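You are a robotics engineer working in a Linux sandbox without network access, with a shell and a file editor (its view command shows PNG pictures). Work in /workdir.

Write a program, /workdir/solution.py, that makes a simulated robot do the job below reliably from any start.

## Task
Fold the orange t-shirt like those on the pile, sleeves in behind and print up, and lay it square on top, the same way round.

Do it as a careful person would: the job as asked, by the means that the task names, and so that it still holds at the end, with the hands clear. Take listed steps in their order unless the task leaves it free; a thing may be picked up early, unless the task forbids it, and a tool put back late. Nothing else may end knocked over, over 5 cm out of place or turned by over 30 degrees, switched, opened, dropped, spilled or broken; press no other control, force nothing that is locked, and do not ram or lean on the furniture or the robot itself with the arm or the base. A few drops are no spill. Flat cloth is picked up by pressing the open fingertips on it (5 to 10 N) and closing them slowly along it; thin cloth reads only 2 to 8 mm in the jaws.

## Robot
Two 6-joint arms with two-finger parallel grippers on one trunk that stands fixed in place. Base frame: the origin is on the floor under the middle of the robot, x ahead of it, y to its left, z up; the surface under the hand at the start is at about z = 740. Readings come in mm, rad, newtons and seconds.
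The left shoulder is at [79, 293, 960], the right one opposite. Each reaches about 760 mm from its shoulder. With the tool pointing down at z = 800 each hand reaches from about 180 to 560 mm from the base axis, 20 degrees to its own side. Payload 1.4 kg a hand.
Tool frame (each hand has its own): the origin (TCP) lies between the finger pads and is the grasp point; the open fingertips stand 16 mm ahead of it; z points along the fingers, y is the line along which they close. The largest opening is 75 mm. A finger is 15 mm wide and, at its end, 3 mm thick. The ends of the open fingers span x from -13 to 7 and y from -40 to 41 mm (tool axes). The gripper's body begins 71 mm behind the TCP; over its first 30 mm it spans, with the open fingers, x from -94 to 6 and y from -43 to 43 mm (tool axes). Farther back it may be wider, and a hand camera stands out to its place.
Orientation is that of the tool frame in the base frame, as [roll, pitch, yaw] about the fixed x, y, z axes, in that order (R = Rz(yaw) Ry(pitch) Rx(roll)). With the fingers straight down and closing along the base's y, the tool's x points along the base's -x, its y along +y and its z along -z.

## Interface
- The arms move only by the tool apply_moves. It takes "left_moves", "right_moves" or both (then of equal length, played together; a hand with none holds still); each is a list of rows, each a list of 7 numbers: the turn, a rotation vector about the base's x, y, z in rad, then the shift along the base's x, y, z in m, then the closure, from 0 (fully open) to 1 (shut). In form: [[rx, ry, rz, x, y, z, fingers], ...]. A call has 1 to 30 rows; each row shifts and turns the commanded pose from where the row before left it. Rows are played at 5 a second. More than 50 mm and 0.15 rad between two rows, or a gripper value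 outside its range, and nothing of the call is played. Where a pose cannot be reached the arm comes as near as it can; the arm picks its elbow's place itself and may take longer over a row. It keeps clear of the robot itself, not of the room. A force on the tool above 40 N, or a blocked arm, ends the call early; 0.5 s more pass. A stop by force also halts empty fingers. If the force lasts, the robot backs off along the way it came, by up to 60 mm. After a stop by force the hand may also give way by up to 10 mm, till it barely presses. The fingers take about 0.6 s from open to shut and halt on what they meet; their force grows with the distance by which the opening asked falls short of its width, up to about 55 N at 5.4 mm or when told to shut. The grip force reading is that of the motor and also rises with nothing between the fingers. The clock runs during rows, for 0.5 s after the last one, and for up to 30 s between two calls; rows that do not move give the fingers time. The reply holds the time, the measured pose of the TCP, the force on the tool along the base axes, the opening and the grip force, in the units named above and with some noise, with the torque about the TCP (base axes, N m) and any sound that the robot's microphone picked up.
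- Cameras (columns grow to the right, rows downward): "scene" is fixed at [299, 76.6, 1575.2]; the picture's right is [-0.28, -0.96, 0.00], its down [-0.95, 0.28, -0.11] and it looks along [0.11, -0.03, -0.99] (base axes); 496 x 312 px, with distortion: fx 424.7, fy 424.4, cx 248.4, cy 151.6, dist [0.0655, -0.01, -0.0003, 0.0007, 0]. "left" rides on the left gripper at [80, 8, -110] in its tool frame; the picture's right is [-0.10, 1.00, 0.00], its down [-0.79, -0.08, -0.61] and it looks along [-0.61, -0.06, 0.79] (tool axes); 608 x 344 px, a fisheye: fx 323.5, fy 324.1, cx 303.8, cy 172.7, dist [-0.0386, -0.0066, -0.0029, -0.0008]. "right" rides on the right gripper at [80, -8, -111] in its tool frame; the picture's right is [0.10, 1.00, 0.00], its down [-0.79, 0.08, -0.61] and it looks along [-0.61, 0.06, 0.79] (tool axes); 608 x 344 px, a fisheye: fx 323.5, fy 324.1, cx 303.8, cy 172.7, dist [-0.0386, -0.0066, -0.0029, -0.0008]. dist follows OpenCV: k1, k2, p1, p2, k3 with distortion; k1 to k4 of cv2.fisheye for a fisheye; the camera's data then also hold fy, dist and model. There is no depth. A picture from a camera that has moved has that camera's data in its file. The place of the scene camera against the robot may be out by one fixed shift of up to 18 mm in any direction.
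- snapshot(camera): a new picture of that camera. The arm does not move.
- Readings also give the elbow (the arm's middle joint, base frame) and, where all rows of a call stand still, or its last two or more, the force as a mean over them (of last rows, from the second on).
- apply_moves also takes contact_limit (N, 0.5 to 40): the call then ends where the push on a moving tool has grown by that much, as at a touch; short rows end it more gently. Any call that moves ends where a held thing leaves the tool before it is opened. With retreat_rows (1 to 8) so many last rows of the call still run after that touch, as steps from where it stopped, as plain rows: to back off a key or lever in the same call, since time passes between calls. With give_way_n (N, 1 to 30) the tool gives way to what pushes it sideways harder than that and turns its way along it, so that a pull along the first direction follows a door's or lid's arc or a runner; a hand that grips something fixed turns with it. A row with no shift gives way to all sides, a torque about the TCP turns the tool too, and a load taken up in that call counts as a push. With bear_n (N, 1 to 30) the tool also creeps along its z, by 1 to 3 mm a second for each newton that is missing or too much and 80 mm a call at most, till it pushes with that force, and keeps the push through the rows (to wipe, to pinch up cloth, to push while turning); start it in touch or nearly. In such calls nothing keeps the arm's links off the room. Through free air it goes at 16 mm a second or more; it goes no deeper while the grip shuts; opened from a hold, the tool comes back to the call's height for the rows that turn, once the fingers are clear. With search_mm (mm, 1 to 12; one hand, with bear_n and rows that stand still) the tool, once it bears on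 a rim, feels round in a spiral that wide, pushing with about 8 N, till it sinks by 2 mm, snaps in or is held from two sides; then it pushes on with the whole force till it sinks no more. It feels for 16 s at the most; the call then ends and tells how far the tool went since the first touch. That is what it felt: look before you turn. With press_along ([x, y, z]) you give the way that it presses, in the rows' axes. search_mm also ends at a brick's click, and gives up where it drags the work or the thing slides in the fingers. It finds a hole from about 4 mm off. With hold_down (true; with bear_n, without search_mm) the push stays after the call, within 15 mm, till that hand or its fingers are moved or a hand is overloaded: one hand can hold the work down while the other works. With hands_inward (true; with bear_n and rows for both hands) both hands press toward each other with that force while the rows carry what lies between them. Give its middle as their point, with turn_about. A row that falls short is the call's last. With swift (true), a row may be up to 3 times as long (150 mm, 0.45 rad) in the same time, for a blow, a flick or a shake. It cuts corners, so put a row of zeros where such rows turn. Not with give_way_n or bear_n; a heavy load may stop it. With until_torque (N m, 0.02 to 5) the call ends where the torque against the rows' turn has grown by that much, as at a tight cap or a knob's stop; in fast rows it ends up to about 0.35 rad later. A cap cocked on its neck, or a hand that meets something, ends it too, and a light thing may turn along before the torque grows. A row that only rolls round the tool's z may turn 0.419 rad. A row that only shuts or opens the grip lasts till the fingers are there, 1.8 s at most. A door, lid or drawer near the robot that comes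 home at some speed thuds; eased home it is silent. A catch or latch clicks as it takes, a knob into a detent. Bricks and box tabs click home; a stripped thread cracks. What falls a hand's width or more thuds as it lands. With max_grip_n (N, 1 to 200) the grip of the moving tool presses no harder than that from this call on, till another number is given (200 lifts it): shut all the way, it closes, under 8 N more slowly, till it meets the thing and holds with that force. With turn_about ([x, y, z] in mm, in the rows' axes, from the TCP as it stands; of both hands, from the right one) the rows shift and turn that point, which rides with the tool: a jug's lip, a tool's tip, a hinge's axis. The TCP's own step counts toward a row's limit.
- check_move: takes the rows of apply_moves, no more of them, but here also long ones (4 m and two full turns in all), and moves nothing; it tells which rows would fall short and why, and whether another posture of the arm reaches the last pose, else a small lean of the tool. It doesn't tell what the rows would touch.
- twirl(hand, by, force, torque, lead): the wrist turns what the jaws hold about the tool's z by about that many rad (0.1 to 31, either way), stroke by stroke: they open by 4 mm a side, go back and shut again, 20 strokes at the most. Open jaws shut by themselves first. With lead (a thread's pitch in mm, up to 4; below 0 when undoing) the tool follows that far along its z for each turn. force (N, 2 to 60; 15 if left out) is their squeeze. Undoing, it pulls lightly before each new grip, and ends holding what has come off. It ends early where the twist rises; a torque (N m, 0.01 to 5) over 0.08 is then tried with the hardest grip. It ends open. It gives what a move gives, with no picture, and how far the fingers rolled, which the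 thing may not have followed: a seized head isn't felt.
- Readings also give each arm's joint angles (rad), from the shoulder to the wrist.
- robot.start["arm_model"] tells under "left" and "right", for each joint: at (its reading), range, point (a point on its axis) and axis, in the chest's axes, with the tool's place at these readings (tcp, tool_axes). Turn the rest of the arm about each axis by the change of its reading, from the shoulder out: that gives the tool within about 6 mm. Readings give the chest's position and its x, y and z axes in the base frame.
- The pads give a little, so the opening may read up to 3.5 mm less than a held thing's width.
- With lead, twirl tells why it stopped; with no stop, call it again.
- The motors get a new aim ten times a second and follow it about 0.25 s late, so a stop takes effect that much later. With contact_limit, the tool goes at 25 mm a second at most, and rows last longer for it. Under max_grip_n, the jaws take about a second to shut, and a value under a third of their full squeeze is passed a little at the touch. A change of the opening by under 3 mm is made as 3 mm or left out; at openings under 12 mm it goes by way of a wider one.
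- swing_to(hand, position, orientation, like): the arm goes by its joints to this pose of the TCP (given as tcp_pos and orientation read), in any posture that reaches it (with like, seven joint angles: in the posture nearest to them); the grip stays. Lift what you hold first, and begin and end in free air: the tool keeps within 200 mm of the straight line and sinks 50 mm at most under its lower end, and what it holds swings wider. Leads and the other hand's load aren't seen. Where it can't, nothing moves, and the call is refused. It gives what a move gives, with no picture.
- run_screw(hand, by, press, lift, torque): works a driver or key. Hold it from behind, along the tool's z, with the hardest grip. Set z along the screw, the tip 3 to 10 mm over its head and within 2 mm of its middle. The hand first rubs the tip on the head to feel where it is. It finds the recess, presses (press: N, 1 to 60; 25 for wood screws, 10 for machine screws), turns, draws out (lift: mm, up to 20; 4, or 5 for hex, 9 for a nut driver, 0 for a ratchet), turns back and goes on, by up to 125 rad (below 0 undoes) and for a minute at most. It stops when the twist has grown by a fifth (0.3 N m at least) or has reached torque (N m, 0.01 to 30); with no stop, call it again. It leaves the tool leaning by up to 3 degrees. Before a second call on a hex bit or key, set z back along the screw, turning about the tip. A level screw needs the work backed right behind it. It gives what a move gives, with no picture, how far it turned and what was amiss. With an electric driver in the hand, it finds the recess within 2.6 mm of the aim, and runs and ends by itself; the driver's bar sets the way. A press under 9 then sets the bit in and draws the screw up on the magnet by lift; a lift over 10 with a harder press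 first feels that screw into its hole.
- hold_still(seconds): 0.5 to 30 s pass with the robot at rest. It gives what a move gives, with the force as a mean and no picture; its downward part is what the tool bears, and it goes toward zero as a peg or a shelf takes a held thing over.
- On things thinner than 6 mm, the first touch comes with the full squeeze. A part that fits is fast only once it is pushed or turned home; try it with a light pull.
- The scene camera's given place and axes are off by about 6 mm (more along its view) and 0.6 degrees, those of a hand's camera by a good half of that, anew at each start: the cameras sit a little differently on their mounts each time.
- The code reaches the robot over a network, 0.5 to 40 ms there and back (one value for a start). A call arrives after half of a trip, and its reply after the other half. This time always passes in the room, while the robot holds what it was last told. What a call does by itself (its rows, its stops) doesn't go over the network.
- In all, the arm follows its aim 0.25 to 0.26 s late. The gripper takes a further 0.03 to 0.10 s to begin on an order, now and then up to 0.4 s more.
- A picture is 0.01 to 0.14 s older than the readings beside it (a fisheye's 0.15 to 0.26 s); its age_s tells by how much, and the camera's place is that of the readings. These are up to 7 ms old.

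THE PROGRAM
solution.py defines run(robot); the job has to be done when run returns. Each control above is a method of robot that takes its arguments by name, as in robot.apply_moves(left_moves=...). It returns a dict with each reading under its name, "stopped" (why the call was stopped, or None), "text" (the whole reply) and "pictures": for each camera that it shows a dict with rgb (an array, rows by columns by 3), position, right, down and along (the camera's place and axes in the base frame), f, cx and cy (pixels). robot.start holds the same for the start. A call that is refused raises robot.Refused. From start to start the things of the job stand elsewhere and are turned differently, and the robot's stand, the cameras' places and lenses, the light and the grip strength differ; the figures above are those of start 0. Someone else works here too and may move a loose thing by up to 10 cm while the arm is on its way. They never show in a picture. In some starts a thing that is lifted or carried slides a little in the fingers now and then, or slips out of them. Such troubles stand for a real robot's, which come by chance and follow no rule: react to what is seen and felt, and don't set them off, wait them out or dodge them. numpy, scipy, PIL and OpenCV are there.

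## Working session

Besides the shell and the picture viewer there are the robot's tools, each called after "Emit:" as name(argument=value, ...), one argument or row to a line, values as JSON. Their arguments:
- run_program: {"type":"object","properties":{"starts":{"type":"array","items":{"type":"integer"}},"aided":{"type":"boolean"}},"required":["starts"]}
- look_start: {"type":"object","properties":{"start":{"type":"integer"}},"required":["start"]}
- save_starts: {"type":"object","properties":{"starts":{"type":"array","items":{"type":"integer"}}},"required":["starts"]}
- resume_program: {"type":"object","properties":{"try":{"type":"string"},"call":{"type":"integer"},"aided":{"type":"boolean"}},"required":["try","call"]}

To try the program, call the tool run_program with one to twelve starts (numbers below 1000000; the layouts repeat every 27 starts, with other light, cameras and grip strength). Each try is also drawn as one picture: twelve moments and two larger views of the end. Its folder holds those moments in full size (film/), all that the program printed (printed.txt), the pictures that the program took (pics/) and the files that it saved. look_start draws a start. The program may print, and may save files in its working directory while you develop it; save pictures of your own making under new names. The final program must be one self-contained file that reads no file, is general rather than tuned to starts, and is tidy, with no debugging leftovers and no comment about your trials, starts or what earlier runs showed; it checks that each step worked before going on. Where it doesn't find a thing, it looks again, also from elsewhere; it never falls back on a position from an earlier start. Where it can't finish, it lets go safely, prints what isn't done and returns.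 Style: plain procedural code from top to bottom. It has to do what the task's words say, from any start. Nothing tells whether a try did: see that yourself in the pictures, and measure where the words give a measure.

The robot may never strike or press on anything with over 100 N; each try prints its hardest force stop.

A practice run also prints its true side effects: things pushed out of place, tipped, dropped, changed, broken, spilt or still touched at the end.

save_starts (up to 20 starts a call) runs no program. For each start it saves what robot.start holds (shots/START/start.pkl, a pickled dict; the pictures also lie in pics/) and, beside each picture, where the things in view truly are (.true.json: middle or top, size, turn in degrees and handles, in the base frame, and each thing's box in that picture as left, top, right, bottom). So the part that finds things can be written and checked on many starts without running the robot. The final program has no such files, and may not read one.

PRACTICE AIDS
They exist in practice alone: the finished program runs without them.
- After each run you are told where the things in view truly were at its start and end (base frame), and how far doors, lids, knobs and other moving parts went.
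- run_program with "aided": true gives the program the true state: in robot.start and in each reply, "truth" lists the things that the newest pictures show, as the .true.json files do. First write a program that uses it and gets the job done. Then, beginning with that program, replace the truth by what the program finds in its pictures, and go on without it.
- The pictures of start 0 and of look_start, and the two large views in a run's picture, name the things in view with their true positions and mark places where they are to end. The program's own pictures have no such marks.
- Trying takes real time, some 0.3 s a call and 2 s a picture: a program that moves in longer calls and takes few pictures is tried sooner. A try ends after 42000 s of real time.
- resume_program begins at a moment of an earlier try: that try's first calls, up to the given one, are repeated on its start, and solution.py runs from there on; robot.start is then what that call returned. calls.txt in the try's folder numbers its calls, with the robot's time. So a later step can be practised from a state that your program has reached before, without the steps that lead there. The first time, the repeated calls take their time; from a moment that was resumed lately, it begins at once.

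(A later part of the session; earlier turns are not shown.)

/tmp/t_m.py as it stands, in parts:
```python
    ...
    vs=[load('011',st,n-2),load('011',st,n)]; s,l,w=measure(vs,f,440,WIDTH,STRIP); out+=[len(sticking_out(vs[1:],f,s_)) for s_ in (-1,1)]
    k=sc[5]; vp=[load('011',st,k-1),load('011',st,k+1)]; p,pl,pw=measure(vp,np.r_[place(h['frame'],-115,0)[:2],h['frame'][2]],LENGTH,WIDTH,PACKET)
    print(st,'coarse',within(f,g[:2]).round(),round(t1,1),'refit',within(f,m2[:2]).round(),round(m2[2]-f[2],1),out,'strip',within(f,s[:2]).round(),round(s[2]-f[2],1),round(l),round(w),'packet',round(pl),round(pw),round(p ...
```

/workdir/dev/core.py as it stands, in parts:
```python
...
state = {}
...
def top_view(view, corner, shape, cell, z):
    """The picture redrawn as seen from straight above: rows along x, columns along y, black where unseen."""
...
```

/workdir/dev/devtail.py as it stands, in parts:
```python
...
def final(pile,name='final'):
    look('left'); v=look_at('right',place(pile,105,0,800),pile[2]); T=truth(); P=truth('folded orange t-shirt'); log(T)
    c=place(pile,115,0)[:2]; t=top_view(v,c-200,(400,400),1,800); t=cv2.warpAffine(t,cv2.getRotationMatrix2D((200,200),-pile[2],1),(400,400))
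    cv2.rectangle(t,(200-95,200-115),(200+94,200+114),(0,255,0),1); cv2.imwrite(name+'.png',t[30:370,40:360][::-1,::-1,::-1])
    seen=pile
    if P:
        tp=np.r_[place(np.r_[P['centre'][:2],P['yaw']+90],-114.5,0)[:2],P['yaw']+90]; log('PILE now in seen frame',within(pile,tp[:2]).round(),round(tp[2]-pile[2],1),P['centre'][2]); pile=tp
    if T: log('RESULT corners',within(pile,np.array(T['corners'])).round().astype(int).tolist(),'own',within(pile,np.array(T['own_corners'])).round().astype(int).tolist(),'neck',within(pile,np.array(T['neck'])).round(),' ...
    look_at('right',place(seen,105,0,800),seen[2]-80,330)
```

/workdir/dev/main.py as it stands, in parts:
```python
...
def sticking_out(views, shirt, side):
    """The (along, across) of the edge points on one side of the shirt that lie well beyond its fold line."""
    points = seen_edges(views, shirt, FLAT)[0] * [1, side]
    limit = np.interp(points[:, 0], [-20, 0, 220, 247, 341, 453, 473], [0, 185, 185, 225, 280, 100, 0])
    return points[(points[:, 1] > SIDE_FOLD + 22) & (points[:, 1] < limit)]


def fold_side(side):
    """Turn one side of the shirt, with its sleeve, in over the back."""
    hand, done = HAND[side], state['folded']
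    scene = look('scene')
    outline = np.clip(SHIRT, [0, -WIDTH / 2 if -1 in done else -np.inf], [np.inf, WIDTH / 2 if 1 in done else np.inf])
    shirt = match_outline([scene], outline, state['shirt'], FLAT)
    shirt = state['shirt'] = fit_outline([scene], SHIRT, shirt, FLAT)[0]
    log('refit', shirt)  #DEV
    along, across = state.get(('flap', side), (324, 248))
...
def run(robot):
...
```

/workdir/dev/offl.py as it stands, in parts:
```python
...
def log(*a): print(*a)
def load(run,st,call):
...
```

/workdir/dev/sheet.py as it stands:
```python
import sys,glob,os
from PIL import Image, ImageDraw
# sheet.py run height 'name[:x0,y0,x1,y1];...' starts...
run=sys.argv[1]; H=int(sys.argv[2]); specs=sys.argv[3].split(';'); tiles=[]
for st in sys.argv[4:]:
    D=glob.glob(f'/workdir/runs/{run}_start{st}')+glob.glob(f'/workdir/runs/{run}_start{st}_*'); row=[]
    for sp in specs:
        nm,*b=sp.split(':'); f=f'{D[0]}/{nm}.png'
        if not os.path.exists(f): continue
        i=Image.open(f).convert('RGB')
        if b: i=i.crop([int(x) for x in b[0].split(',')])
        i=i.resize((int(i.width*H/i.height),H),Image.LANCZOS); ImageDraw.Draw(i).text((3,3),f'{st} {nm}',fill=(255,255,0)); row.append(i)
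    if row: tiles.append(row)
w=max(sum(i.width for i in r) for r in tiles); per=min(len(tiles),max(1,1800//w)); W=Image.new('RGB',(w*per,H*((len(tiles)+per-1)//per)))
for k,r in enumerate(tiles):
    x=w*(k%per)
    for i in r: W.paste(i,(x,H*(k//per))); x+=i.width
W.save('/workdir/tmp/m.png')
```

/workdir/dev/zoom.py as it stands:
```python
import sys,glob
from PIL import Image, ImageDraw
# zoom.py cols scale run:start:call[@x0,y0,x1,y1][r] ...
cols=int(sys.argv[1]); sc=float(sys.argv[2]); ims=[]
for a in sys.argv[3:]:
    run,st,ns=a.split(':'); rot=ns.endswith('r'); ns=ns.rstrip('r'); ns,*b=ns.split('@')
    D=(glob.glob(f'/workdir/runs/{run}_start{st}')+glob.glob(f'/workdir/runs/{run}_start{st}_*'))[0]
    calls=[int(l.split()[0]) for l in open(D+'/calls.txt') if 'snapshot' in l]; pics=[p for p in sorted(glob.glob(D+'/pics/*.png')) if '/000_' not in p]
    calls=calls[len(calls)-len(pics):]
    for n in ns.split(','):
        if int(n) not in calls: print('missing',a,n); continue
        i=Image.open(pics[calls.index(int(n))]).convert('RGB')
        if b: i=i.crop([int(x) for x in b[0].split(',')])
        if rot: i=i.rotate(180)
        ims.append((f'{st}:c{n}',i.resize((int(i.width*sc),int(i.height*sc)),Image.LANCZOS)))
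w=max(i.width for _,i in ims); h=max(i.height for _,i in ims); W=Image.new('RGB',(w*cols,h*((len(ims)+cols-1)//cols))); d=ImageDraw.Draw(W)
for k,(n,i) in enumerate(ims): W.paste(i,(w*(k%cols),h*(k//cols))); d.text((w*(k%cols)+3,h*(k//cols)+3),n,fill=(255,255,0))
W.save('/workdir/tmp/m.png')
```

```bash
cd /workdir/dev; sed -i "s/k=sc\[5\]; vp/k=sc[-1]; vp/" /tmp/t_m.py; python3 /tmp/t_m.py; grep -A14 'FOLD half' ../runs/011_start13/log.txt | cut -c1-170 | sed -n '3,15p'
```

```text
0 coarse [-4.  9.] 0.3 refit [-0. -0.] 0.0 [0, 84, 0, 0] strip [ 2. -5.] 1.1 426 174 packet 202 186 1.1 true [[-2, 94], [4, -84], [210, -72], [202, 95]]
1 coarse [-6.  5.] 0.3 refit [-0.  0.] -0.0 [0, 91, 0, 0] strip [ 5. -3.] 0.8 426 172 packet 198 188 1.3 true [[-7, 92], [1, -81], [202, -75], [205, 90]]
3 coarse [-1.  3.] 0.3 refit [ 0. -0.] 0.0 [0, 85, 0, 0] strip [2. 7.] 0.6 429 173 packet 200 178 1.0 true [[9, -92], [206, -94], [204, 87], [0, 86]]
4 coarse [-3.  7.] 0.3 refit [ 0. -0.] 0.0 [0, 91, 0, 0] strip [3. 1.] 0.3 426 176 packet 198 188 1.1 true [[5, 101], [10, -83], [219, -78], [215, 94]]
6 coarse [-6.  7.] 0.3 refit [ 0. -0.] 0.0 [0, 80, 0, 0] strip [ 1. 12.] -0.0 429 170 packet 199 183 2.4 true [[-7, 96], [0, -78], [196, -78], [193, 94]]
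7 coarse [-4.  8.] 0.3 refit [ 0. -0.] 0.0 [0, 74, 0, 0] strip [ 4. 15.] -0.4 424 176 packet 197 186 1.5 true [[4, -82], [196, -89], [206, 92], [-2, 97]]
8 coarse [-1. -1.] 0.4 refit [ 0. -0.] -0.0 [0, 91, 0, 0] strip [3. 3.] 0.8 428 172 packet 193 189 1.8 true [[9, -82], [221, -83], [196, 91], [3, 90]]
9 coarse [-6.  6.] 0.3 refit [ 0. -0.] 0.0 [0, 64, 0, 0] strip [ 4. -6.] 1.4 424 176 packet 196 194 1.2 true [[9, 91], [10, -86], [223, -88], [218, 92]]
10 coarse [-4.  6.] 0.3 refit [ 0. -0.] 0.0 [0, 93, 0, 0] strip [  2. -11.] 1.8 428 179 packet 203 183 1.7 true [[18, 97], [17, -89], [221, -84], [217, 87]]
11 coarse [-2. -3.] 0.4 refit [ 0. -0.] 0.0 [0, 91, 0, 0] strip [ 4. 14.] -0.5 425 176 packet 199 192 -1.6 true [[12, -85], [225, -76], [214, 89], [8, 93]]
12 coarse [-1.  4.] 0.3 refit [-0.  0.] -0.0 [0, 87, 0, 0] strip [6. 5.] 1.1 425 166 packet 198 179 3.3 true [[-1, -78], [192, -91], [198, 87], [-7, 88]]
13 coarse [-4. 11.] 0.3 refit [ 0. -0.] 0.0 [0, 90, 0, 0] strip [ 3. -2.] 1.5 429 163 packet 220 182 3.4 true [[9, 80], [5, -85], [234, -84], [242, 71]]
 c65 scoop t=76/476 |l [ 198 -105  830] e=[-1  6  2] re=1 tilt=25 op=44.0 |r [ 238 -267  830] e=[ 1 -3  2] re=1 tilt=23 op=44.8
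 c66 scoop t=76/477 |l [ 202 -116  797] e=[ 3 -5  4] re=1 tilt=25 op=44.0 |r [ 238 -263  793] e=[2 1 0] re=0 tilt=24 op=44.8
 c67 scoop t=77/479 |l [ 199 -111  776] e=[ 0  0 -1] re=0 tilt=25 op=44.0 |r [ 236 -263  777] e=[0 1 0] re=0 tilt=25 op=44.8
   offset left 8.512474401894412
   offset left -0.29702969397241863
   offset right 4.041529271699962
   offset right -1.7697442919504436
 c70 scoop t=78/491 |l [ 192 -116  753] e=[ 2 -3  1] re=1 tilt=25 op=44.0 |r [ 233 -263  752] e=[1 0 0] re=0 tilt=25 op=44.8
 c71 scoop t=80/524 |l [ 192 -119  749] e=[ 0 -3 -4] re=1 tilt=26 op=44.0 |r [ 231 -260  748] e=[-2  3 -4] re=1 tilt=26 op=44.8
 c74 scoop t=81/568 |l [ 202 -132  749] e=[-9 -2  0] re=2 tilt=27 op=5.0 |r [ 234 -240  749] e=[-8  2  1] re=2 tilt=28 op=3.6
   held left 25 5.0
   held right 26 3.6
 c77 fold_half t=82/592 |l [ 201 -126  752] e=[ -1   7 -23] re=2 tilt=26 op=5.0 |r [ 238 -241  763] e=[  4  -1 -12] re=2 tilt=27 op=3.6
```

Emit:
run_program(
  starts=[27,28,30,31,33,34,35,36,37,38,39,40],
  aided=true,
)

```text
start 27: the program ran to its end; ended at 154 s after 140 calls; force stops 0; side effects: none; picture: runs/012_start27/film.png
truly, at the start (base frame, mm): orange t-shirt middle [529.0, -1.0, 742.0], its own corners (two of the hem, then the upper outer ends) [[313.0, -188.0, 742.0], [284.0, 144.0, 742.0], [621.0, 260.0, 743.0], [666.0, -242.0, 743.0]], the middle of its top edge [731.0, 17.0, 742.0], 100% lying open
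truly, at the end (base frame, mm): orange t-shirt middle [456.0, -452.0, 796.0], its own corners (two of the hem, then the upper outer ends) [[539.0, -382.0, 793.0], [519.0, -508.0, 787.0], [509.0, -421.0, 793.0], [495.0, -490.0, 796.0]], the middle of its top edge [574.0, -458.0, 774.0], 28% lying open; folded orange t-shirt middle [452.0, -438.0, 771.0], turned -90.0 degrees; folded orange t-shirt middle [462.0, -435.0, 750.0], turned -93.0 degrees
The shirt lies folded on the pile.

start 28: the program ran to its end; ended at 153 s after 140 calls; force stops 0; side effects: none; picture: runs/012_start28/film.png
truly, at the start (base frame, mm): orange t-shirt middle [456.0, -15.0, 742.0], its own corners (two of the hem, then the upper outer ends) [[227.0, -185.0, 742.0], [222.0, 148.0, 742.0], [567.0, 239.0, 743.0], [574.0, -266.0, 743.0]], the middle of its top edge [659.0, -12.0, 742.0], 100% lying open; folded orange t-shirt middle [452.0, -388.0, 771.0], turned -83.0 degrees; folded orange t-shirt middle [464.0, -379.0, 750.0], turned -86.0 degrees
truly, at the end (base frame, mm): orange t-shirt middle [447.0, -401.0, 798.0], its own corners (two of the hem, then the upper outer ends) [[535.0, -328.0, 783.0], [538.0, -456.0, 787.0], [478.0, -349.0, 806.0], [469.0, -413.0, 790.0]], the middle of its top edge [555.0, -368.0, 783.0], 26% lying open; folded orange t-shirt middle [452.0, -388.0, 771.0], turned -83.0 degrees; folded orange t-shirt middle [464.0, -379.0, 750.0], turned -86.0 degrees
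The shirt lies folded on the pile.

start 30: the program ran to its end; ended at 149 s after 134 calls; force stops 0; side effects: none; picture: runs/012_start30/film.png
truly, at the start (base frame, mm): orange t-shirt middle [475.0, -42.0, 742.0], its own corners (two of the hem, then the upper outer ends) [[223.0, -175.0, 742.0], [268.0, 155.0, 742.0], [623.0, 193.0, 743.0], [555.0, -307.0, 743.0]], the middle of its top edge [676.0, -69.0, 742.0], 100% lying open; folded orange t-shirt middle [448.0, -455.0, 771.0], turned -102.0 degrees; folded orange t-shirt middle [458.0, -456.0, 750.0], turned -105.0 degrees
truly, at the end (base frame, mm): orange t-shirt middle [438.0, -466.0, 797.0], its own corners (two of the hem, then the upper outer ends) [[532.0, -426.0, 790.0], [474.0, -545.0, 788.0], [506.0, -437.0, 802.0], [467.0, -505.0, 792.0]], the middle of its top edge [557.0, -485.0, 782.0], 27% lying open; folded orange t-shirt middle [447.0, -455.0, 771.0], turned -103.0 degrees; folded orange t-shirt middle [458.0, -456.0, 750.0], turned -105.0 degrees
The shirt lies folded on the pile.

start 31: the program ran to its end; ended at 85 s after 84 calls; force stops 0; side effects: none; picture: runs/012_start31/film.png
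truly, at the start (base frame, mm): orange t-shirt middle [440.0, 63.0, 742.0], its own corners (two of the hem, then the upper outer ends) [[203.0, -96.0, 742.0], [214.0, 237.0, 742.0], [563.0, 312.0, 743.0], [547.0, -193.0, 743.0]], the middle of its top edge [643.0, 57.0, 742.0], 100% lying open; folded orange t-shirt middle [333.0, -307.0, 771.0], turned -114.0 degrees; folded orange t-shirt middle [342.0, -303.0, 750.0], turned -117.0 degrees
truly, at the end (base frame, mm): orange t-shirt middle [435.0, 74.0, 744.0], its own corners (two of the hem, then the upper outer ends) [[211.0, -21.0, 753.0], [202.0, 208.0, 742.0], [549.0, 301.0, 742.0], [543.0, 87.0, 754.0]], the middle of its top edge [635.0, 50.0, 742.0], 82% lying open; folded orange t-shirt middle [333.0, -307.0, 771.0], turned -114.0 degrees; folded orange t-shirt middle [342.0, -303.0, 750.0], turned -117.0 degrees
Trouble in folding in the right side: a side of the shirt still sticks out
Trouble in folding in the right side: a side of the shirt still sticks out
Trouble in folding in the right side: a side of the shirt still sticks out
Not done: folding in the right side, folding in the left side, folding the shirt in half, laying the shirt on the pile

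start 33: the program ran to its end; ended at 160 s after 138 calls; force stops 0; side effects: none; picture: runs/012_start33/film.png
truly, at the start (base frame, mm): orange t-shirt middle [473.0, 43.0, 742.0], its own corners (two of the hem, then the upper outer ends) [[268.0, -156.0, 742.0], [220.0, 174.0, 742.0], [550.0, 309.0, 743.0], [624.0, -190.0, 743.0]], the middle of its top edge [674.0, 73.0, 742.0], 100% lying open; folded orange t-shirt middle [395.0, -462.0, 771.0], turned -58.0 degrees; folded orange t-shirt middle [401.0, -457.0, 750.0], turned -61.0 degrees
truly, at the end (base frame, mm): orange t-shirt middle [397.0, -478.0, 794.0], its own corners (two of the hem, then the upper outer ends) [[425.0, -392.0, 788.0], [491.0, -484.0, 790.0], [410.0, -418.0, 794.0], [448.0, -469.0, 790.0]], the middle of its top edge [497.0, -404.0, 781.0], 30% lying open; folded orange t-shirt middle [395.0, -462.0, 771.0], turned -58.0 degrees; folded orange t-shirt middle [401.0, -457.0, 750.0], turned -61.0 degrees
The shirt lies folded on the pile.

start 34: the program ran to its end; ended at 149 s after 134 calls; force stops 0; side effects: none; picture: runs/012_start34/film.png
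truly, at the start (base frame, mm): orange t-shirt middle [524.0, 19.0, 742.0], its own corners (two of the hem, then the upper outer ends) [[275.0, -120.0, 742.0], [313.0, 211.0, 742.0], [667.0, 257.0, 743.0], [610.0, -244.0, 743.0]], the middle of its top edge [726.0, -4.0, 742.0], 100% lying open; folded orange t-shirt middle [420.0, -399.0, 771.0], turned -101.0 degrees; folded orange t-shirt middle [430.0, -401.0, 750.0], turned -103.0 degrees
truly, at the end (base frame, mm): orange t-shirt middle [424.0, -415.0, 795.0], its own corners (two of the hem, then the upper outer ends) [[525.0, -374.0, 789.0], [461.0, -507.0, 783.0], [480.0, -387.0, 803.0], [474.0, -443.0, 793.0]], the middle of its top edge [538.0, -409.0, 773.0], 30% lying open; folded orange t-shirt middle [420.0, -399.0, 771.0], turned -101.0 degrees; folded orange t-shirt middle [430.0, -401.0, 750.0], turned -103.0 degrees
The shirt lies folded on the pile.

start 35: the program ran to its end; ended at 153 s after 140 calls; force stops 0; side effects: none; picture: runs/012_start35/film.png
truly, at the start (base frame, mm): orange t-shirt middle [449.0, 44.0, 742.0], its own corners (two of the hem, then the upper outer ends) [[194.0, -84.0, 742.0], [246.0, 245.0, 742.0], [602.0, 275.0, 743.0], [523.0, -223.0, 743.0]], the middle of its top edge [649.0, 12.0, 742.0], 100% lying open; folded orange t-shirt middle [354.0, -437.0, 771.0], turned -69.0 degrees; folded orange t-shirt middle [362.0, -428.0, 750.0], turned -72.0 degrees
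truly, at the end (base frame, mm): orange t-shirt middle [349.0, -445.0, 795.0], its own corners (two of the hem, then the upper outer ends) [[404.0, -345.0, 787.0], [450.0, -466.0, 786.0], [368.0, -384.0, 801.0], [402.0, -459.0, 792.0]], the middle of its top edge [455.0, -389.0, 786.0], 30% lying open; folded orange t-shirt middle [354.0, -437.0, 771.0], turned -69.0 degrees; folded orange t-shirt middle [362.0, -428.0, 750.0], turned -72.0 degrees
The shirt lies folded on the pile.

start 36: the program ran to its end; ended at 163 s after 150 calls; force stops 0; side effects: none; picture: runs/012_start36/film.png
truly, at the start (base frame, mm): orange t-shirt middle [486.0, 3.0, 742.0], its own corners (two of the hem, then the upper outer ends) [[311.0, -223.0, 742.0], [217.0, 97.0, 742.0], [524.0, 278.0, 743.0], [668.0, -206.0, 743.0]], the middle of its top edge [680.0, 61.0, 742.0], 100% lying open; folded orange t-shirt middle [433.0, -415.0, 771.0], turned -73.0 degrees; folded orange t-shirt middle [442.0, -404.0, 750.0], turned -76.0 degrees
truly, at the end (base frame, mm): orange t-shirt middle [430.0, -431.0, 798.0], its own corners (two of the hem, then the upper outer ends) [[494.0, -399.0, 791.0], [536.0, -463.0, 789.0], [444.0, -367.0, 802.0], [478.0, -431.0, 794.0]], the middle of its top edge [533.0, -374.0, 789.0], 27% lying open; folded orange t-shirt middle [433.0, -415.0, 771.0], turned -73.0 degrees; folded orange t-shirt middle [442.0, -404.0, 750.0], turned -76.0 degrees
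The shirt lies folded on the pile.

start 37: the program ran to its end; ended at 154 s after 140 calls; force stops 0; side effects: none; picture: runs/012_start37/film.png
truly, at the start (base frame, mm): orange t-shirt middle [513.0, 11.0, 742.0], its own corners (two of the hem, then the upper outer ends) [[337.0, -214.0, 742.0], [244.0, 106.0, 742.0], [553.0, 285.0, 743.0], [693.0, -200.0, 743.0]], the middle of its top edge [708.0, 67.0, 742.0], 100% lying open
truly, at the end (base frame, mm): orange t-shirt middle [444.0, -463.0, 796.0], its own corners (two of the hem, then the upper outer ends) [[532.0, -426.0, 789.0], [521.0, -544.0, 788.0], [492.0, -424.0, 807.0], [483.0, -507.0, 790.0]], the middle of its top edge [558.0, -472.0, 778.0], 28% lying open; folded orange t-shirt middle [442.0, -445.0, 771.0], turned -98.0 degrees; folded orange t-shirt middle [460.0, -451.0, 750.0], turned -101.0 degrees
The shirt lies folded on the pile.

start 38: the program ran to its end; ended at 155 s after 134 calls; force stops 0; side effects: none; picture: runs/012_start38/film.png
truly, at the start (base frame, mm): orange t-shirt middle [453.0, 130.0, 742.0], its own corners (two of the hem, then the upper outer ends) [[197.0, 4.0, 742.0], [252.0, 333.0, 742.0], [608.0, 360.0, 743.0], [524.0, -138.0, 743.0]], the middle of its top edge [653.0, 96.0, 742.0], 100% lying open; folded orange t-shirt middle [461.0, -357.0, 771.0], turned -104.0 degrees; folded orange t-shirt middle [470.0, -357.0, 750.0], turned -107.0 degrees
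truly, at the end (base frame, mm): orange t-shirt middle [464.0, -357.0, 797.0], its own corners (two of the hem, then the upper outer ends) [[575.0, -322.0, 783.0], [545.0, -419.0, 787.0], [482.0, -324.0, 801.0], [498.0, -398.0, 797.0]], the middle of its top edge [576.0, -359.0, 786.0], 26% lying open; folded orange t-shirt middle [460.0, -357.0, 771.0], turned -104.0 degrees; folded orange t-shirt middle [470.0, -357.0, 750.0], turned -107.0 degrees
The shirt lies folded on the pile.

start 39: the program ran to its end; ended at 101 s after 100 calls; force stops 0; side effects: none; picture: runs/012_start39/film.png
truly, at the start (base frame, mm): orange t-shirt middle [496.0, 42.0, 742.0], its own corners (two of the hem, then the upper outer ends) [[235.0, -74.0, 742.0], [303.0, 252.0, 742.0], [660.0, 266.0, 743.0], [557.0, -229.0, 743.0]], the middle of its top edge [695.0, 1.0, 742.0], 100% lying open; folded orange t-shirt middle [501.0, -375.0, 771.0], turned -96.0 degrees; folded orange t-shirt middle [511.0, -378.0, 750.0], turned -99.0 degrees
truly, at the end (base frame, mm): orange t-shirt middle [487.0, 33.0, 747.0], its own corners (two of the hem, then the upper outer ends) [[281.0, 60.0, 747.0], [294.0, 195.0, 742.0], [622.0, 230.0, 742.0], [596.0, 30.0, 753.0]], the middle of its top edge [675.0, -32.0, 742.0], 70% lying open; folded orange t-shirt middle [501.0, -375.0, 771.0], turned -96.0 degrees; folded orange t-shirt middle [511.0, -378.0, 750.0], turned -99.0 degrees
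Trouble in folding in the right side: a side of the shirt still sticks out
Trouble in folding in the right side: a side of the shirt still sticks out
Trouble in folding in the right side: a side of the shirt still sticks out
Not done: folding in the right side, folding in the left side, folding the shirt in half, laying the shirt on the pile

start 40: the program ran to its end; ended at 159 s after 138 calls; force stops 0; side effects: none; picture: runs/012_start40/film.png
truly, at the start (base frame, mm): orange t-shirt middle [438.0, -129.0, 742.0], its own corners (two of the hem, then the upper outer ends) [[251.0, -344.0, 742.0], [175.0, -19.0, 742.0], [492.0, 143.0, 743.0], [607.0, -348.0, 743.0]], the middle of its top edge [635.0, -82.0, 742.0], 100% lying open; folded orange t-shirt middle [382.0, -509.0, 771.0], turned -82.0 degrees; folded orange t-shirt middle [394.0, -499.0, 750.0], turned -85.0 degrees
truly, at the end (base frame, mm): orange t-shirt middle [389.0, -530.0, 798.0], its own corners (two of the hem, then the upper outer ends) [[496.0, -481.0, 792.0], [471.0, -623.0, 760.0], [427.0, -482.0, 803.0], [413.0, -547.0, 791.0]], the middle of its top edge [485.0, -506.0, 783.0], 26% lying open; folded orange t-shirt middle [382.0, -509.0, 771.0], turned -82.0 degrees; folded orange t-shirt middle [394.0, -499.0, 750.0], turned -85.0 degrees
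The shirt lies folded on the pile.
```

```bash
cd /workdir/dev; python3 sheet.py 012 280 'packet:0,0,400,400;final' 27 28 30 33 34 35 36 37 38 40; for s in 27 28 30 33 34 35 36 37 38 40; do echo $s $(grep -h 'LAYOUT' ../runs/012_start$s/log.txt) $(grep -h MEASURE ../runs/012_start$s/log.txt | sed 's/.*\]//') $(grep -h 'PILE now' ../runs/012_start$s/log.txt | cut -c23-) $(grep -h RESULT ../runs/012_start$s/log.txt | sed 's/own.*neck/neck/;s/RESULT corners//'); done
```

```text
27 LAYOUT 0 LIFT 50 424 187 218 204 [2. 2.] -0.2 771.0 [[34, 61], [16, -94], [220, -104], [236, 76]] neck [236. -20.] top 821.0
28 LAYOUT 1 LIFT 70 425 198 198 214 [6. 4.] -0.4 771.0 [[-6, 23], [13, -100], [222, -92], [201, 93]] neck [219. 7.] top 826.0
30 LAYOUT 3 LIFT 50 428 183 213 184 [-2. 6.] -1.0 771.0 [[5, -80], [215, -104], [224, 83], [2, 23]] neck [228. -4.] top 824.0
33 LAYOUT 6 LIFT 70 428 182 215 193 [ 7. 15.] 0.2 771.0 [[11, 68], [8, -108], [223, -103], [219, 83]] neck [232. -5.] top 829.0
34 LAYOUT 7 LIFT 90 426 184 213 195 [-1. 7.] -0.3 771.0 [[16, -99], [240, -95], [223, 95], [30, 59]] neck [232. 13.] top 821.0
35 LAYOUT 8 LIFT 90 429 198 209 211 [3. 1.] 1.1 771.0 [[27, 84], [17, -102], [223, -90], [209, 102]] neck [226. 9.] top 822.0
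36 LAYOUT 9 LIFT 90 425 188 207 200 [11. 8.] -0.1 771.0 [[13, 65], [14, -104], [233, -85], [218, 81]] neck [222. 10.] top 826.0
37 LAYOUT 10 LIFT 50 423 185 206 183 [-2. 11.] -0.7 771.0 [[19, -99], [225, -111], [224, 82], [28, 63]] neck [233. -11.] top 818.0
38 LAYOUT 11 LIFT 70 426 187 201 202 [3. 5.] -0.3 771.0 [[29, -95], [235, -70], [202, 115], [6, 31]] neck [228. 26.] top 823.0
40 LAYOUT 13 LIFT 90 427 186 199 206 [-4. 9.] -0.6 771.0 [[15, 20], [7, -88], [187, -134], [224, 68]] neck [217. -11.] top 830.0
```

View /workdir/tmp/m.png

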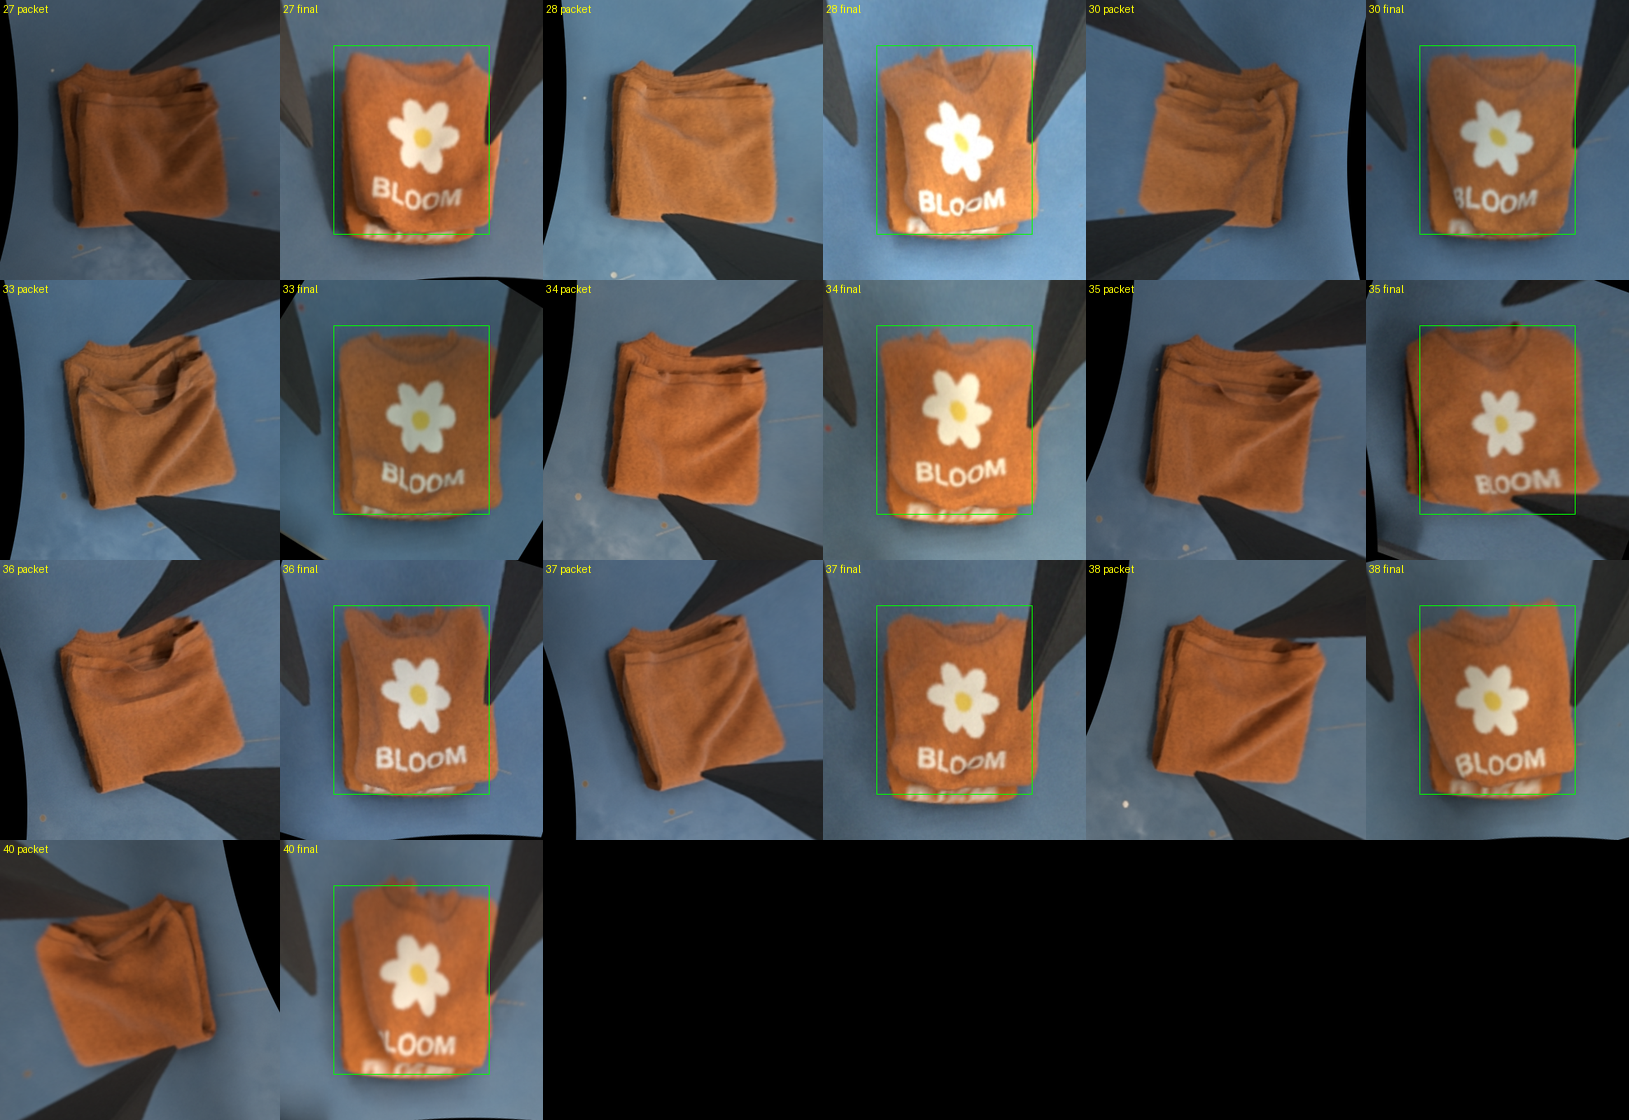

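```bash
cd /workdir/dev; for s in 31 39; do grep -n 'refit\|TROUBLE\|held\|offset' ../runs/012_start$s/log.txt | cut -c1-80; done; cat > /tmp/t_s.py <<'E'
exec(open('/workdir/dev/offl.py').read()); exec(open('/workdir/dev/main.py').read().split('def fold_side')[0]); import re
ims=[]
for st in (31,39):
    txt=open(f'/workdir/runs/012_start{st}/log.txt').read(); L=txt.split('\n')
    sv=txt[txt.index('survey ['):]; sv=sv[:sv.index('}')+1]; state['error']=eval(sv[sv.index('{'):],{'array':np.array})
    f=np.array([float(x) for x in re.findall(r'-?[\d.]+',[l for l in L if l.startswith('refit')][0])])
    k=[int(re.findall(r'c(\d+) park',l)[0]) for l in L if ' park ' in l][2]
    vs=[load('012',st,k+1),load('012',st,k+2)]
    for v in vs:
        p=sticking_out([v],f,-1); print(st,v['camera'],len(p),p.round().astype(int)[::max(1,len(p)//8)].tolist())
        ims.append(top_view(v,np.array([130,-500]),(320,420),2,743)[::-1,::-1])
cv2.imwrite('/workdir/tmp/m.png',np.hstack(ims)[...,::-1])
E
python3 /tmp/t_s.py
```

```text
12:refit [213.5  70.   -1.7]
16:   offset right -0.6764567940725228
20:   held right 17 2.3
28:TROUBLE a side of the shirt still sticks out
32:refit [213.4  69.3  -1.6]
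36:   offset right -27.482044427343027
40:   held right 18 2.3
48:TROUBLE a side of the shirt still sticks out
52:refit [216.   44.3   1.4]
56:   offset right -33.55361412871865
60:   held right 15 2.0
68:TROUBLE a side of the shirt still sticks out
12:refit [270.5  87.4 -11.9]
16:   offset right -0.07921091830276161
20:   held right 16 2.4
28:TROUBLE a side of the shirt still sticks out
32:refit [271.6  82.9 -12.2]
36:   offset right None
40:   held right -6 0.0
44:   offset right None
48:   held right -2 0.0
52:   offset right -34.486572176793004
56:   held right 23 3.3
64:TROUBLE a side of the shirt still sticks out
68:refit [284.7  96.7 -12.6]
72:   offset right 3.790994996233226
76:   held right 20 3.3
84:TROUBLE a side of the shirt still sticks out
31 right 33 [[45, 128], [63, 129], [81, 129], [99, 129], [117, 130], [135, 130], [154, 131], [173, 131], [193, 130]]
31 scene 0 []
39 right 30 [[35, 124], [49, 123], [63, 123], [77, 123], [92, 124], [106, 124], [120, 124], [135, 125], [150, 125], [164, 125]]
39 scene 0 []
```

View /workdir/tmp/m.png

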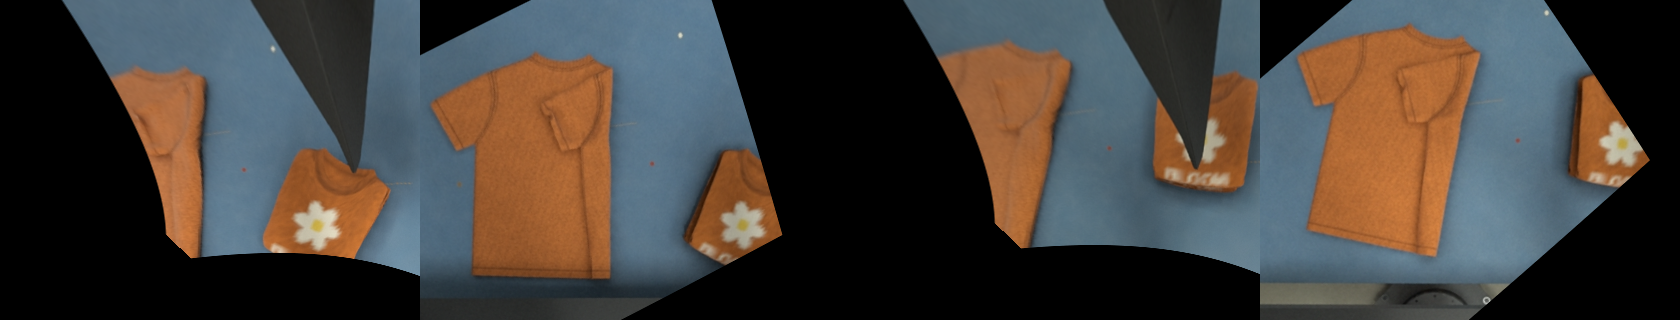

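```bash
cd /workdir/dev; grep -n 'take_to_pile\|roll_over\|lay_down\|watch\|^round' ../runs/012_start28/log.txt | tail -13 | cut -c1-110; python3 - <<'E'
import glob,re,subprocess
a=[]
for st in (27,28,40,34):
    L=open(f'/workdir/runs/012_start{st}/log.txt').read().split('\n'); c=[int(re.findall(r'c(\d+) ',l)[0]) for l in L if ' take_to_pile ' in l]; e=[int(re.findall(r'c(\d+) ',l)[0]) for l in L if ' lay_down ' in l][-3]; r=[int(re.findall(r'c(\d+) ',l)[0]) for l in L if ' roll_over ' in l]
    a.append(f'012:{st}:'+','.join(map(str,[r[1]+1]+[k+2 for k in c]+[e+1])))
subprocess.run(['python3','zoom.py','5','.6']+a)
E
```

```text
67: c82 lay_down t=86/846 |l [620  68 789] e=[3 1 4] re=1 tilt=31 op=28.2 |r [626 -91 783] e=[ 4 -1  5] re=1 t
68: c83 lay_down t=87/862 |l [612  69 844] e=[  0   3 -16] re=1 tilt=32 op=28.2 |r [615 -92 836] e=[ -2  -2 -1
94: c113 roll_over t=122/1068 |r [260 154 763] e=[ 5 -2  8] re=1 tilt=7 op=3.1
95: c115 roll_over t=125/1145 |r [543 -52 781] e=[-10   3   1] re=2 tilt=18 op=3.1
96: c118 watch t=129/1212 |l [416 331 933] e=[-4  1  3] re=1 tilt=32 op=75.1
97:round -35.41704081640597 margin 140 swing 54 left 0.6381616199283826
98: c119 take_to_pile t=132/1272 |r [ 695 -355  823] e=[  2   4 -12] re=2 tilt=40 op=3.1
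99: c122 take_to_pile t=134/1310 |r [ 636 -431  843] e=[ 0 -3 -9] re=1 tilt=30 op=3.1
100: c125 take_to_pile t=136/1373 |r [ 545 -418  859] e=[ 5 -1  7] re=1 tilt=10 op=3.1
101: c128 lay_down t=138/1438 |r [ 413 -402  843] e=[1 0 7] re=0 tilt=0 op=3.1
102: c129 lay_down t=139/1465 |r [ 352 -406  806] e=[ 4 -1  2] re=1 tilt=1 op=3.1
103: c131 lay_down t=141/1502 |r [ 308 -408  804] e=[-5  2  0] re=2 tilt=2 op=27.9
104: c132 lay_down t=142/1507 |r [ 317 -411  877] e=[-1 -2 -2] re=0 tilt=0 op=27.9
```

View /workdir/tmp/m.png

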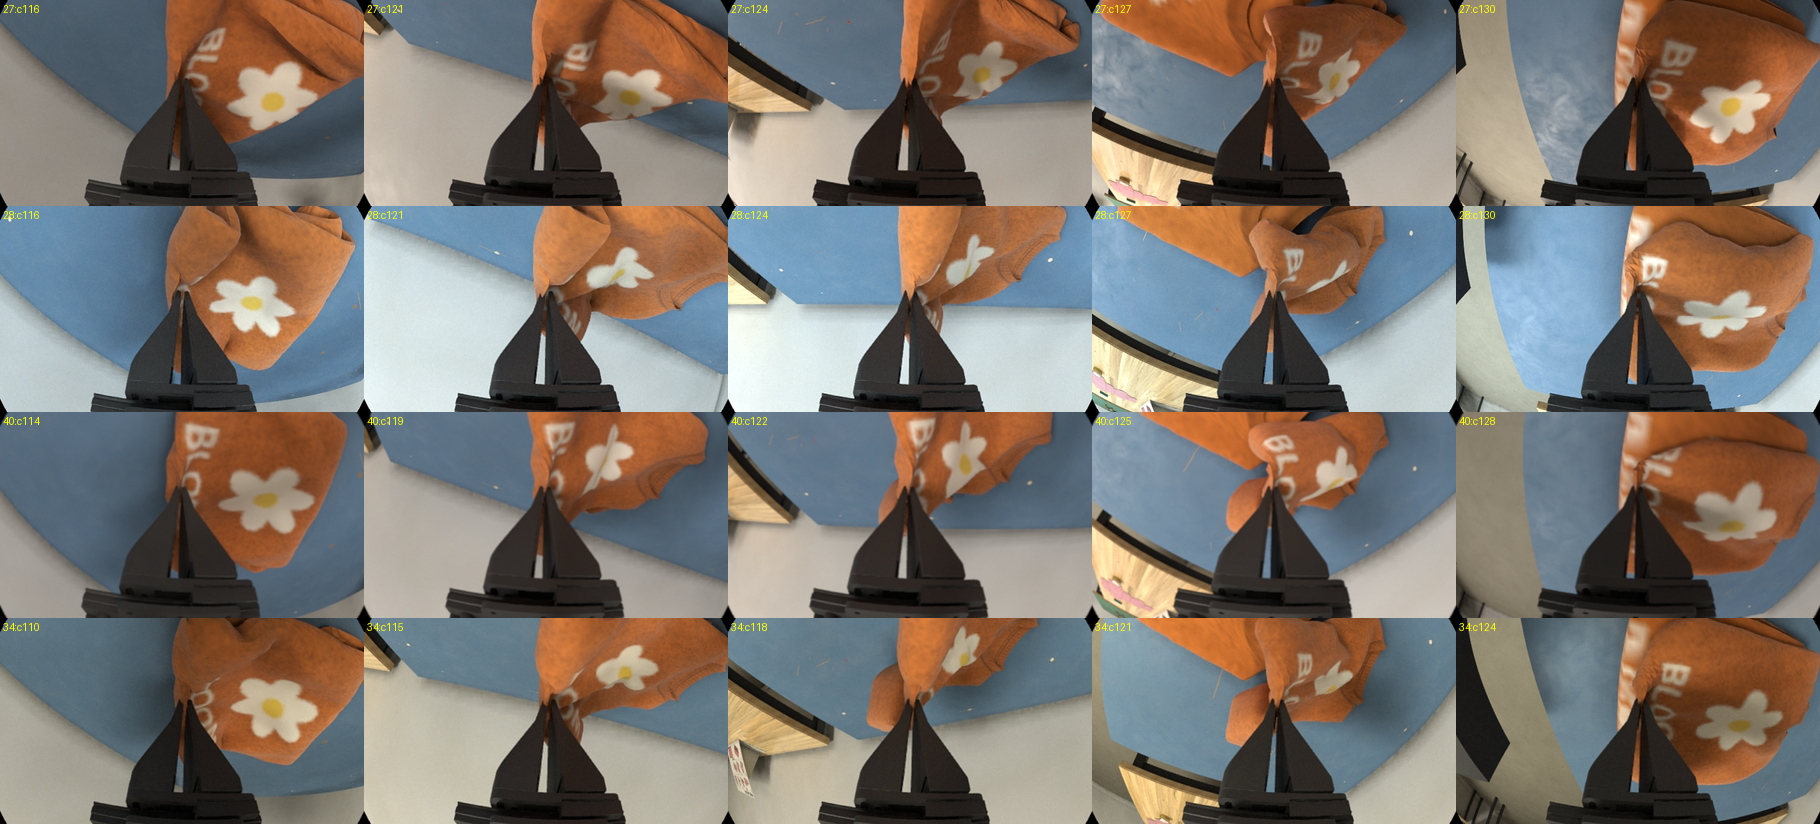

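```bash
cd /workdir/dev; python3 - <<'E'
import glob,re,subprocess
a=[]
for st in (27,30,37,28,40):
    L=open(f'/workdir/runs/012_start{st}/log.txt').read().split('\n'); c=[int(re.findall(r'c(\d+) ',l)[0]) for l in L if ' take_to_pile ' in l]; e=[int(re.findall(r'c(\d+) ',l)[0]) for l in L if ' lay_down ' in l][-1]
    a.append(f'012:{st}:'+','.join(map(str,[k+1 for k in c]+[e+1]))+'@190,40,450,200r')
subprocess.run(['python3','zoom.py','4','1.6']+a)
E
```

```text
(no output)
```

View /workdir/tmp/m.png

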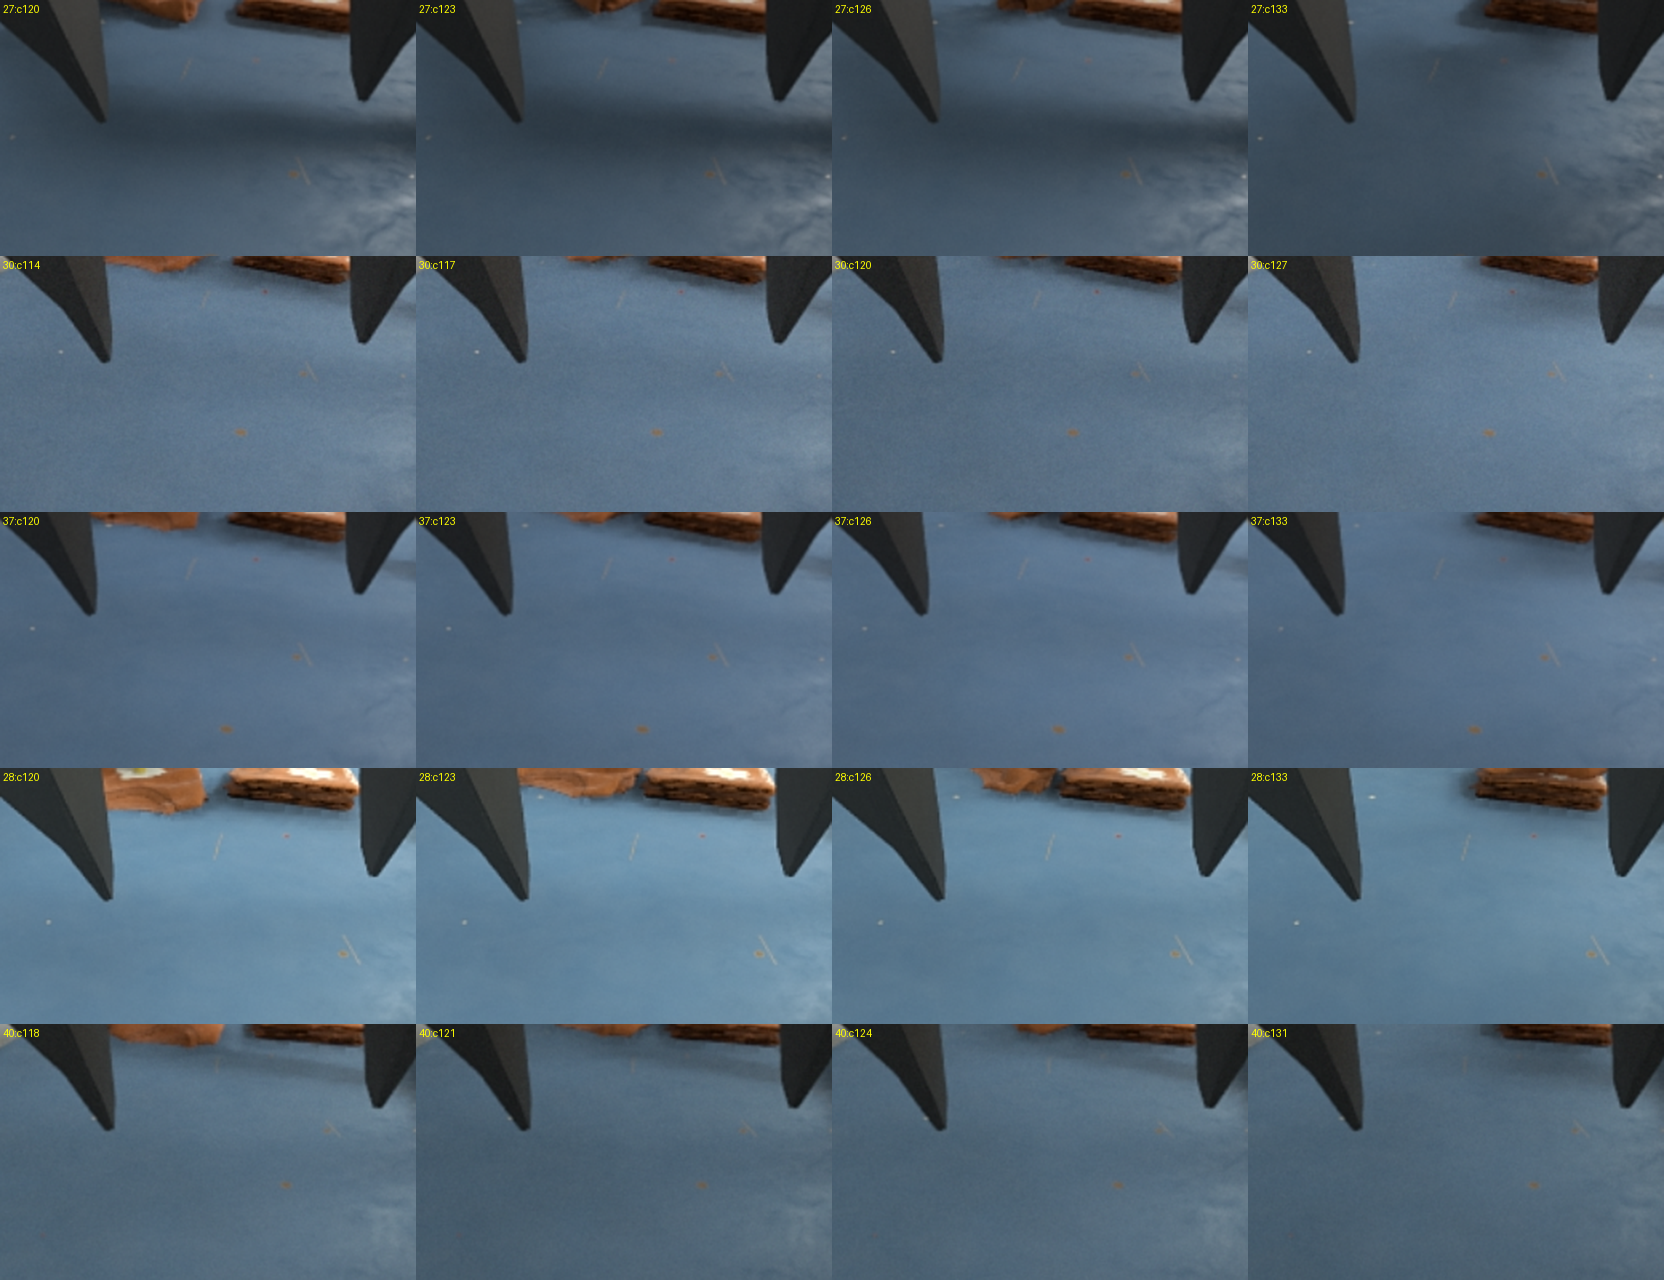

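```bash
cd /workdir/dev; cat > obs.py <<'E'
import glob,re,subprocess,sys
a=[]; run=sys.argv[1]
for st in sys.argv[2:]:
    L=open(f'/workdir/runs/{run}_start{st}/log.txt').read().split('\n'); c=[int(re.findall(r'c(\d+) ',l)[0]) for l in L if ' take_to_pile ' in l]; e=[int(re.findall(r'c(\d+) ',l)[0]) for l in L if ' lay_down ' in l][-1]
    a.append(f'{run}:{st}:'+','.join(map(str,[k+1 for k in c]+[e+1]))+'@215,170,415,270r')
subprocess.run(['python3','zoom.py',str(len(c)+1),'2']+a)
E
python3 obs.py 012 27 30 37 28 40
```

```text
(no output)
```

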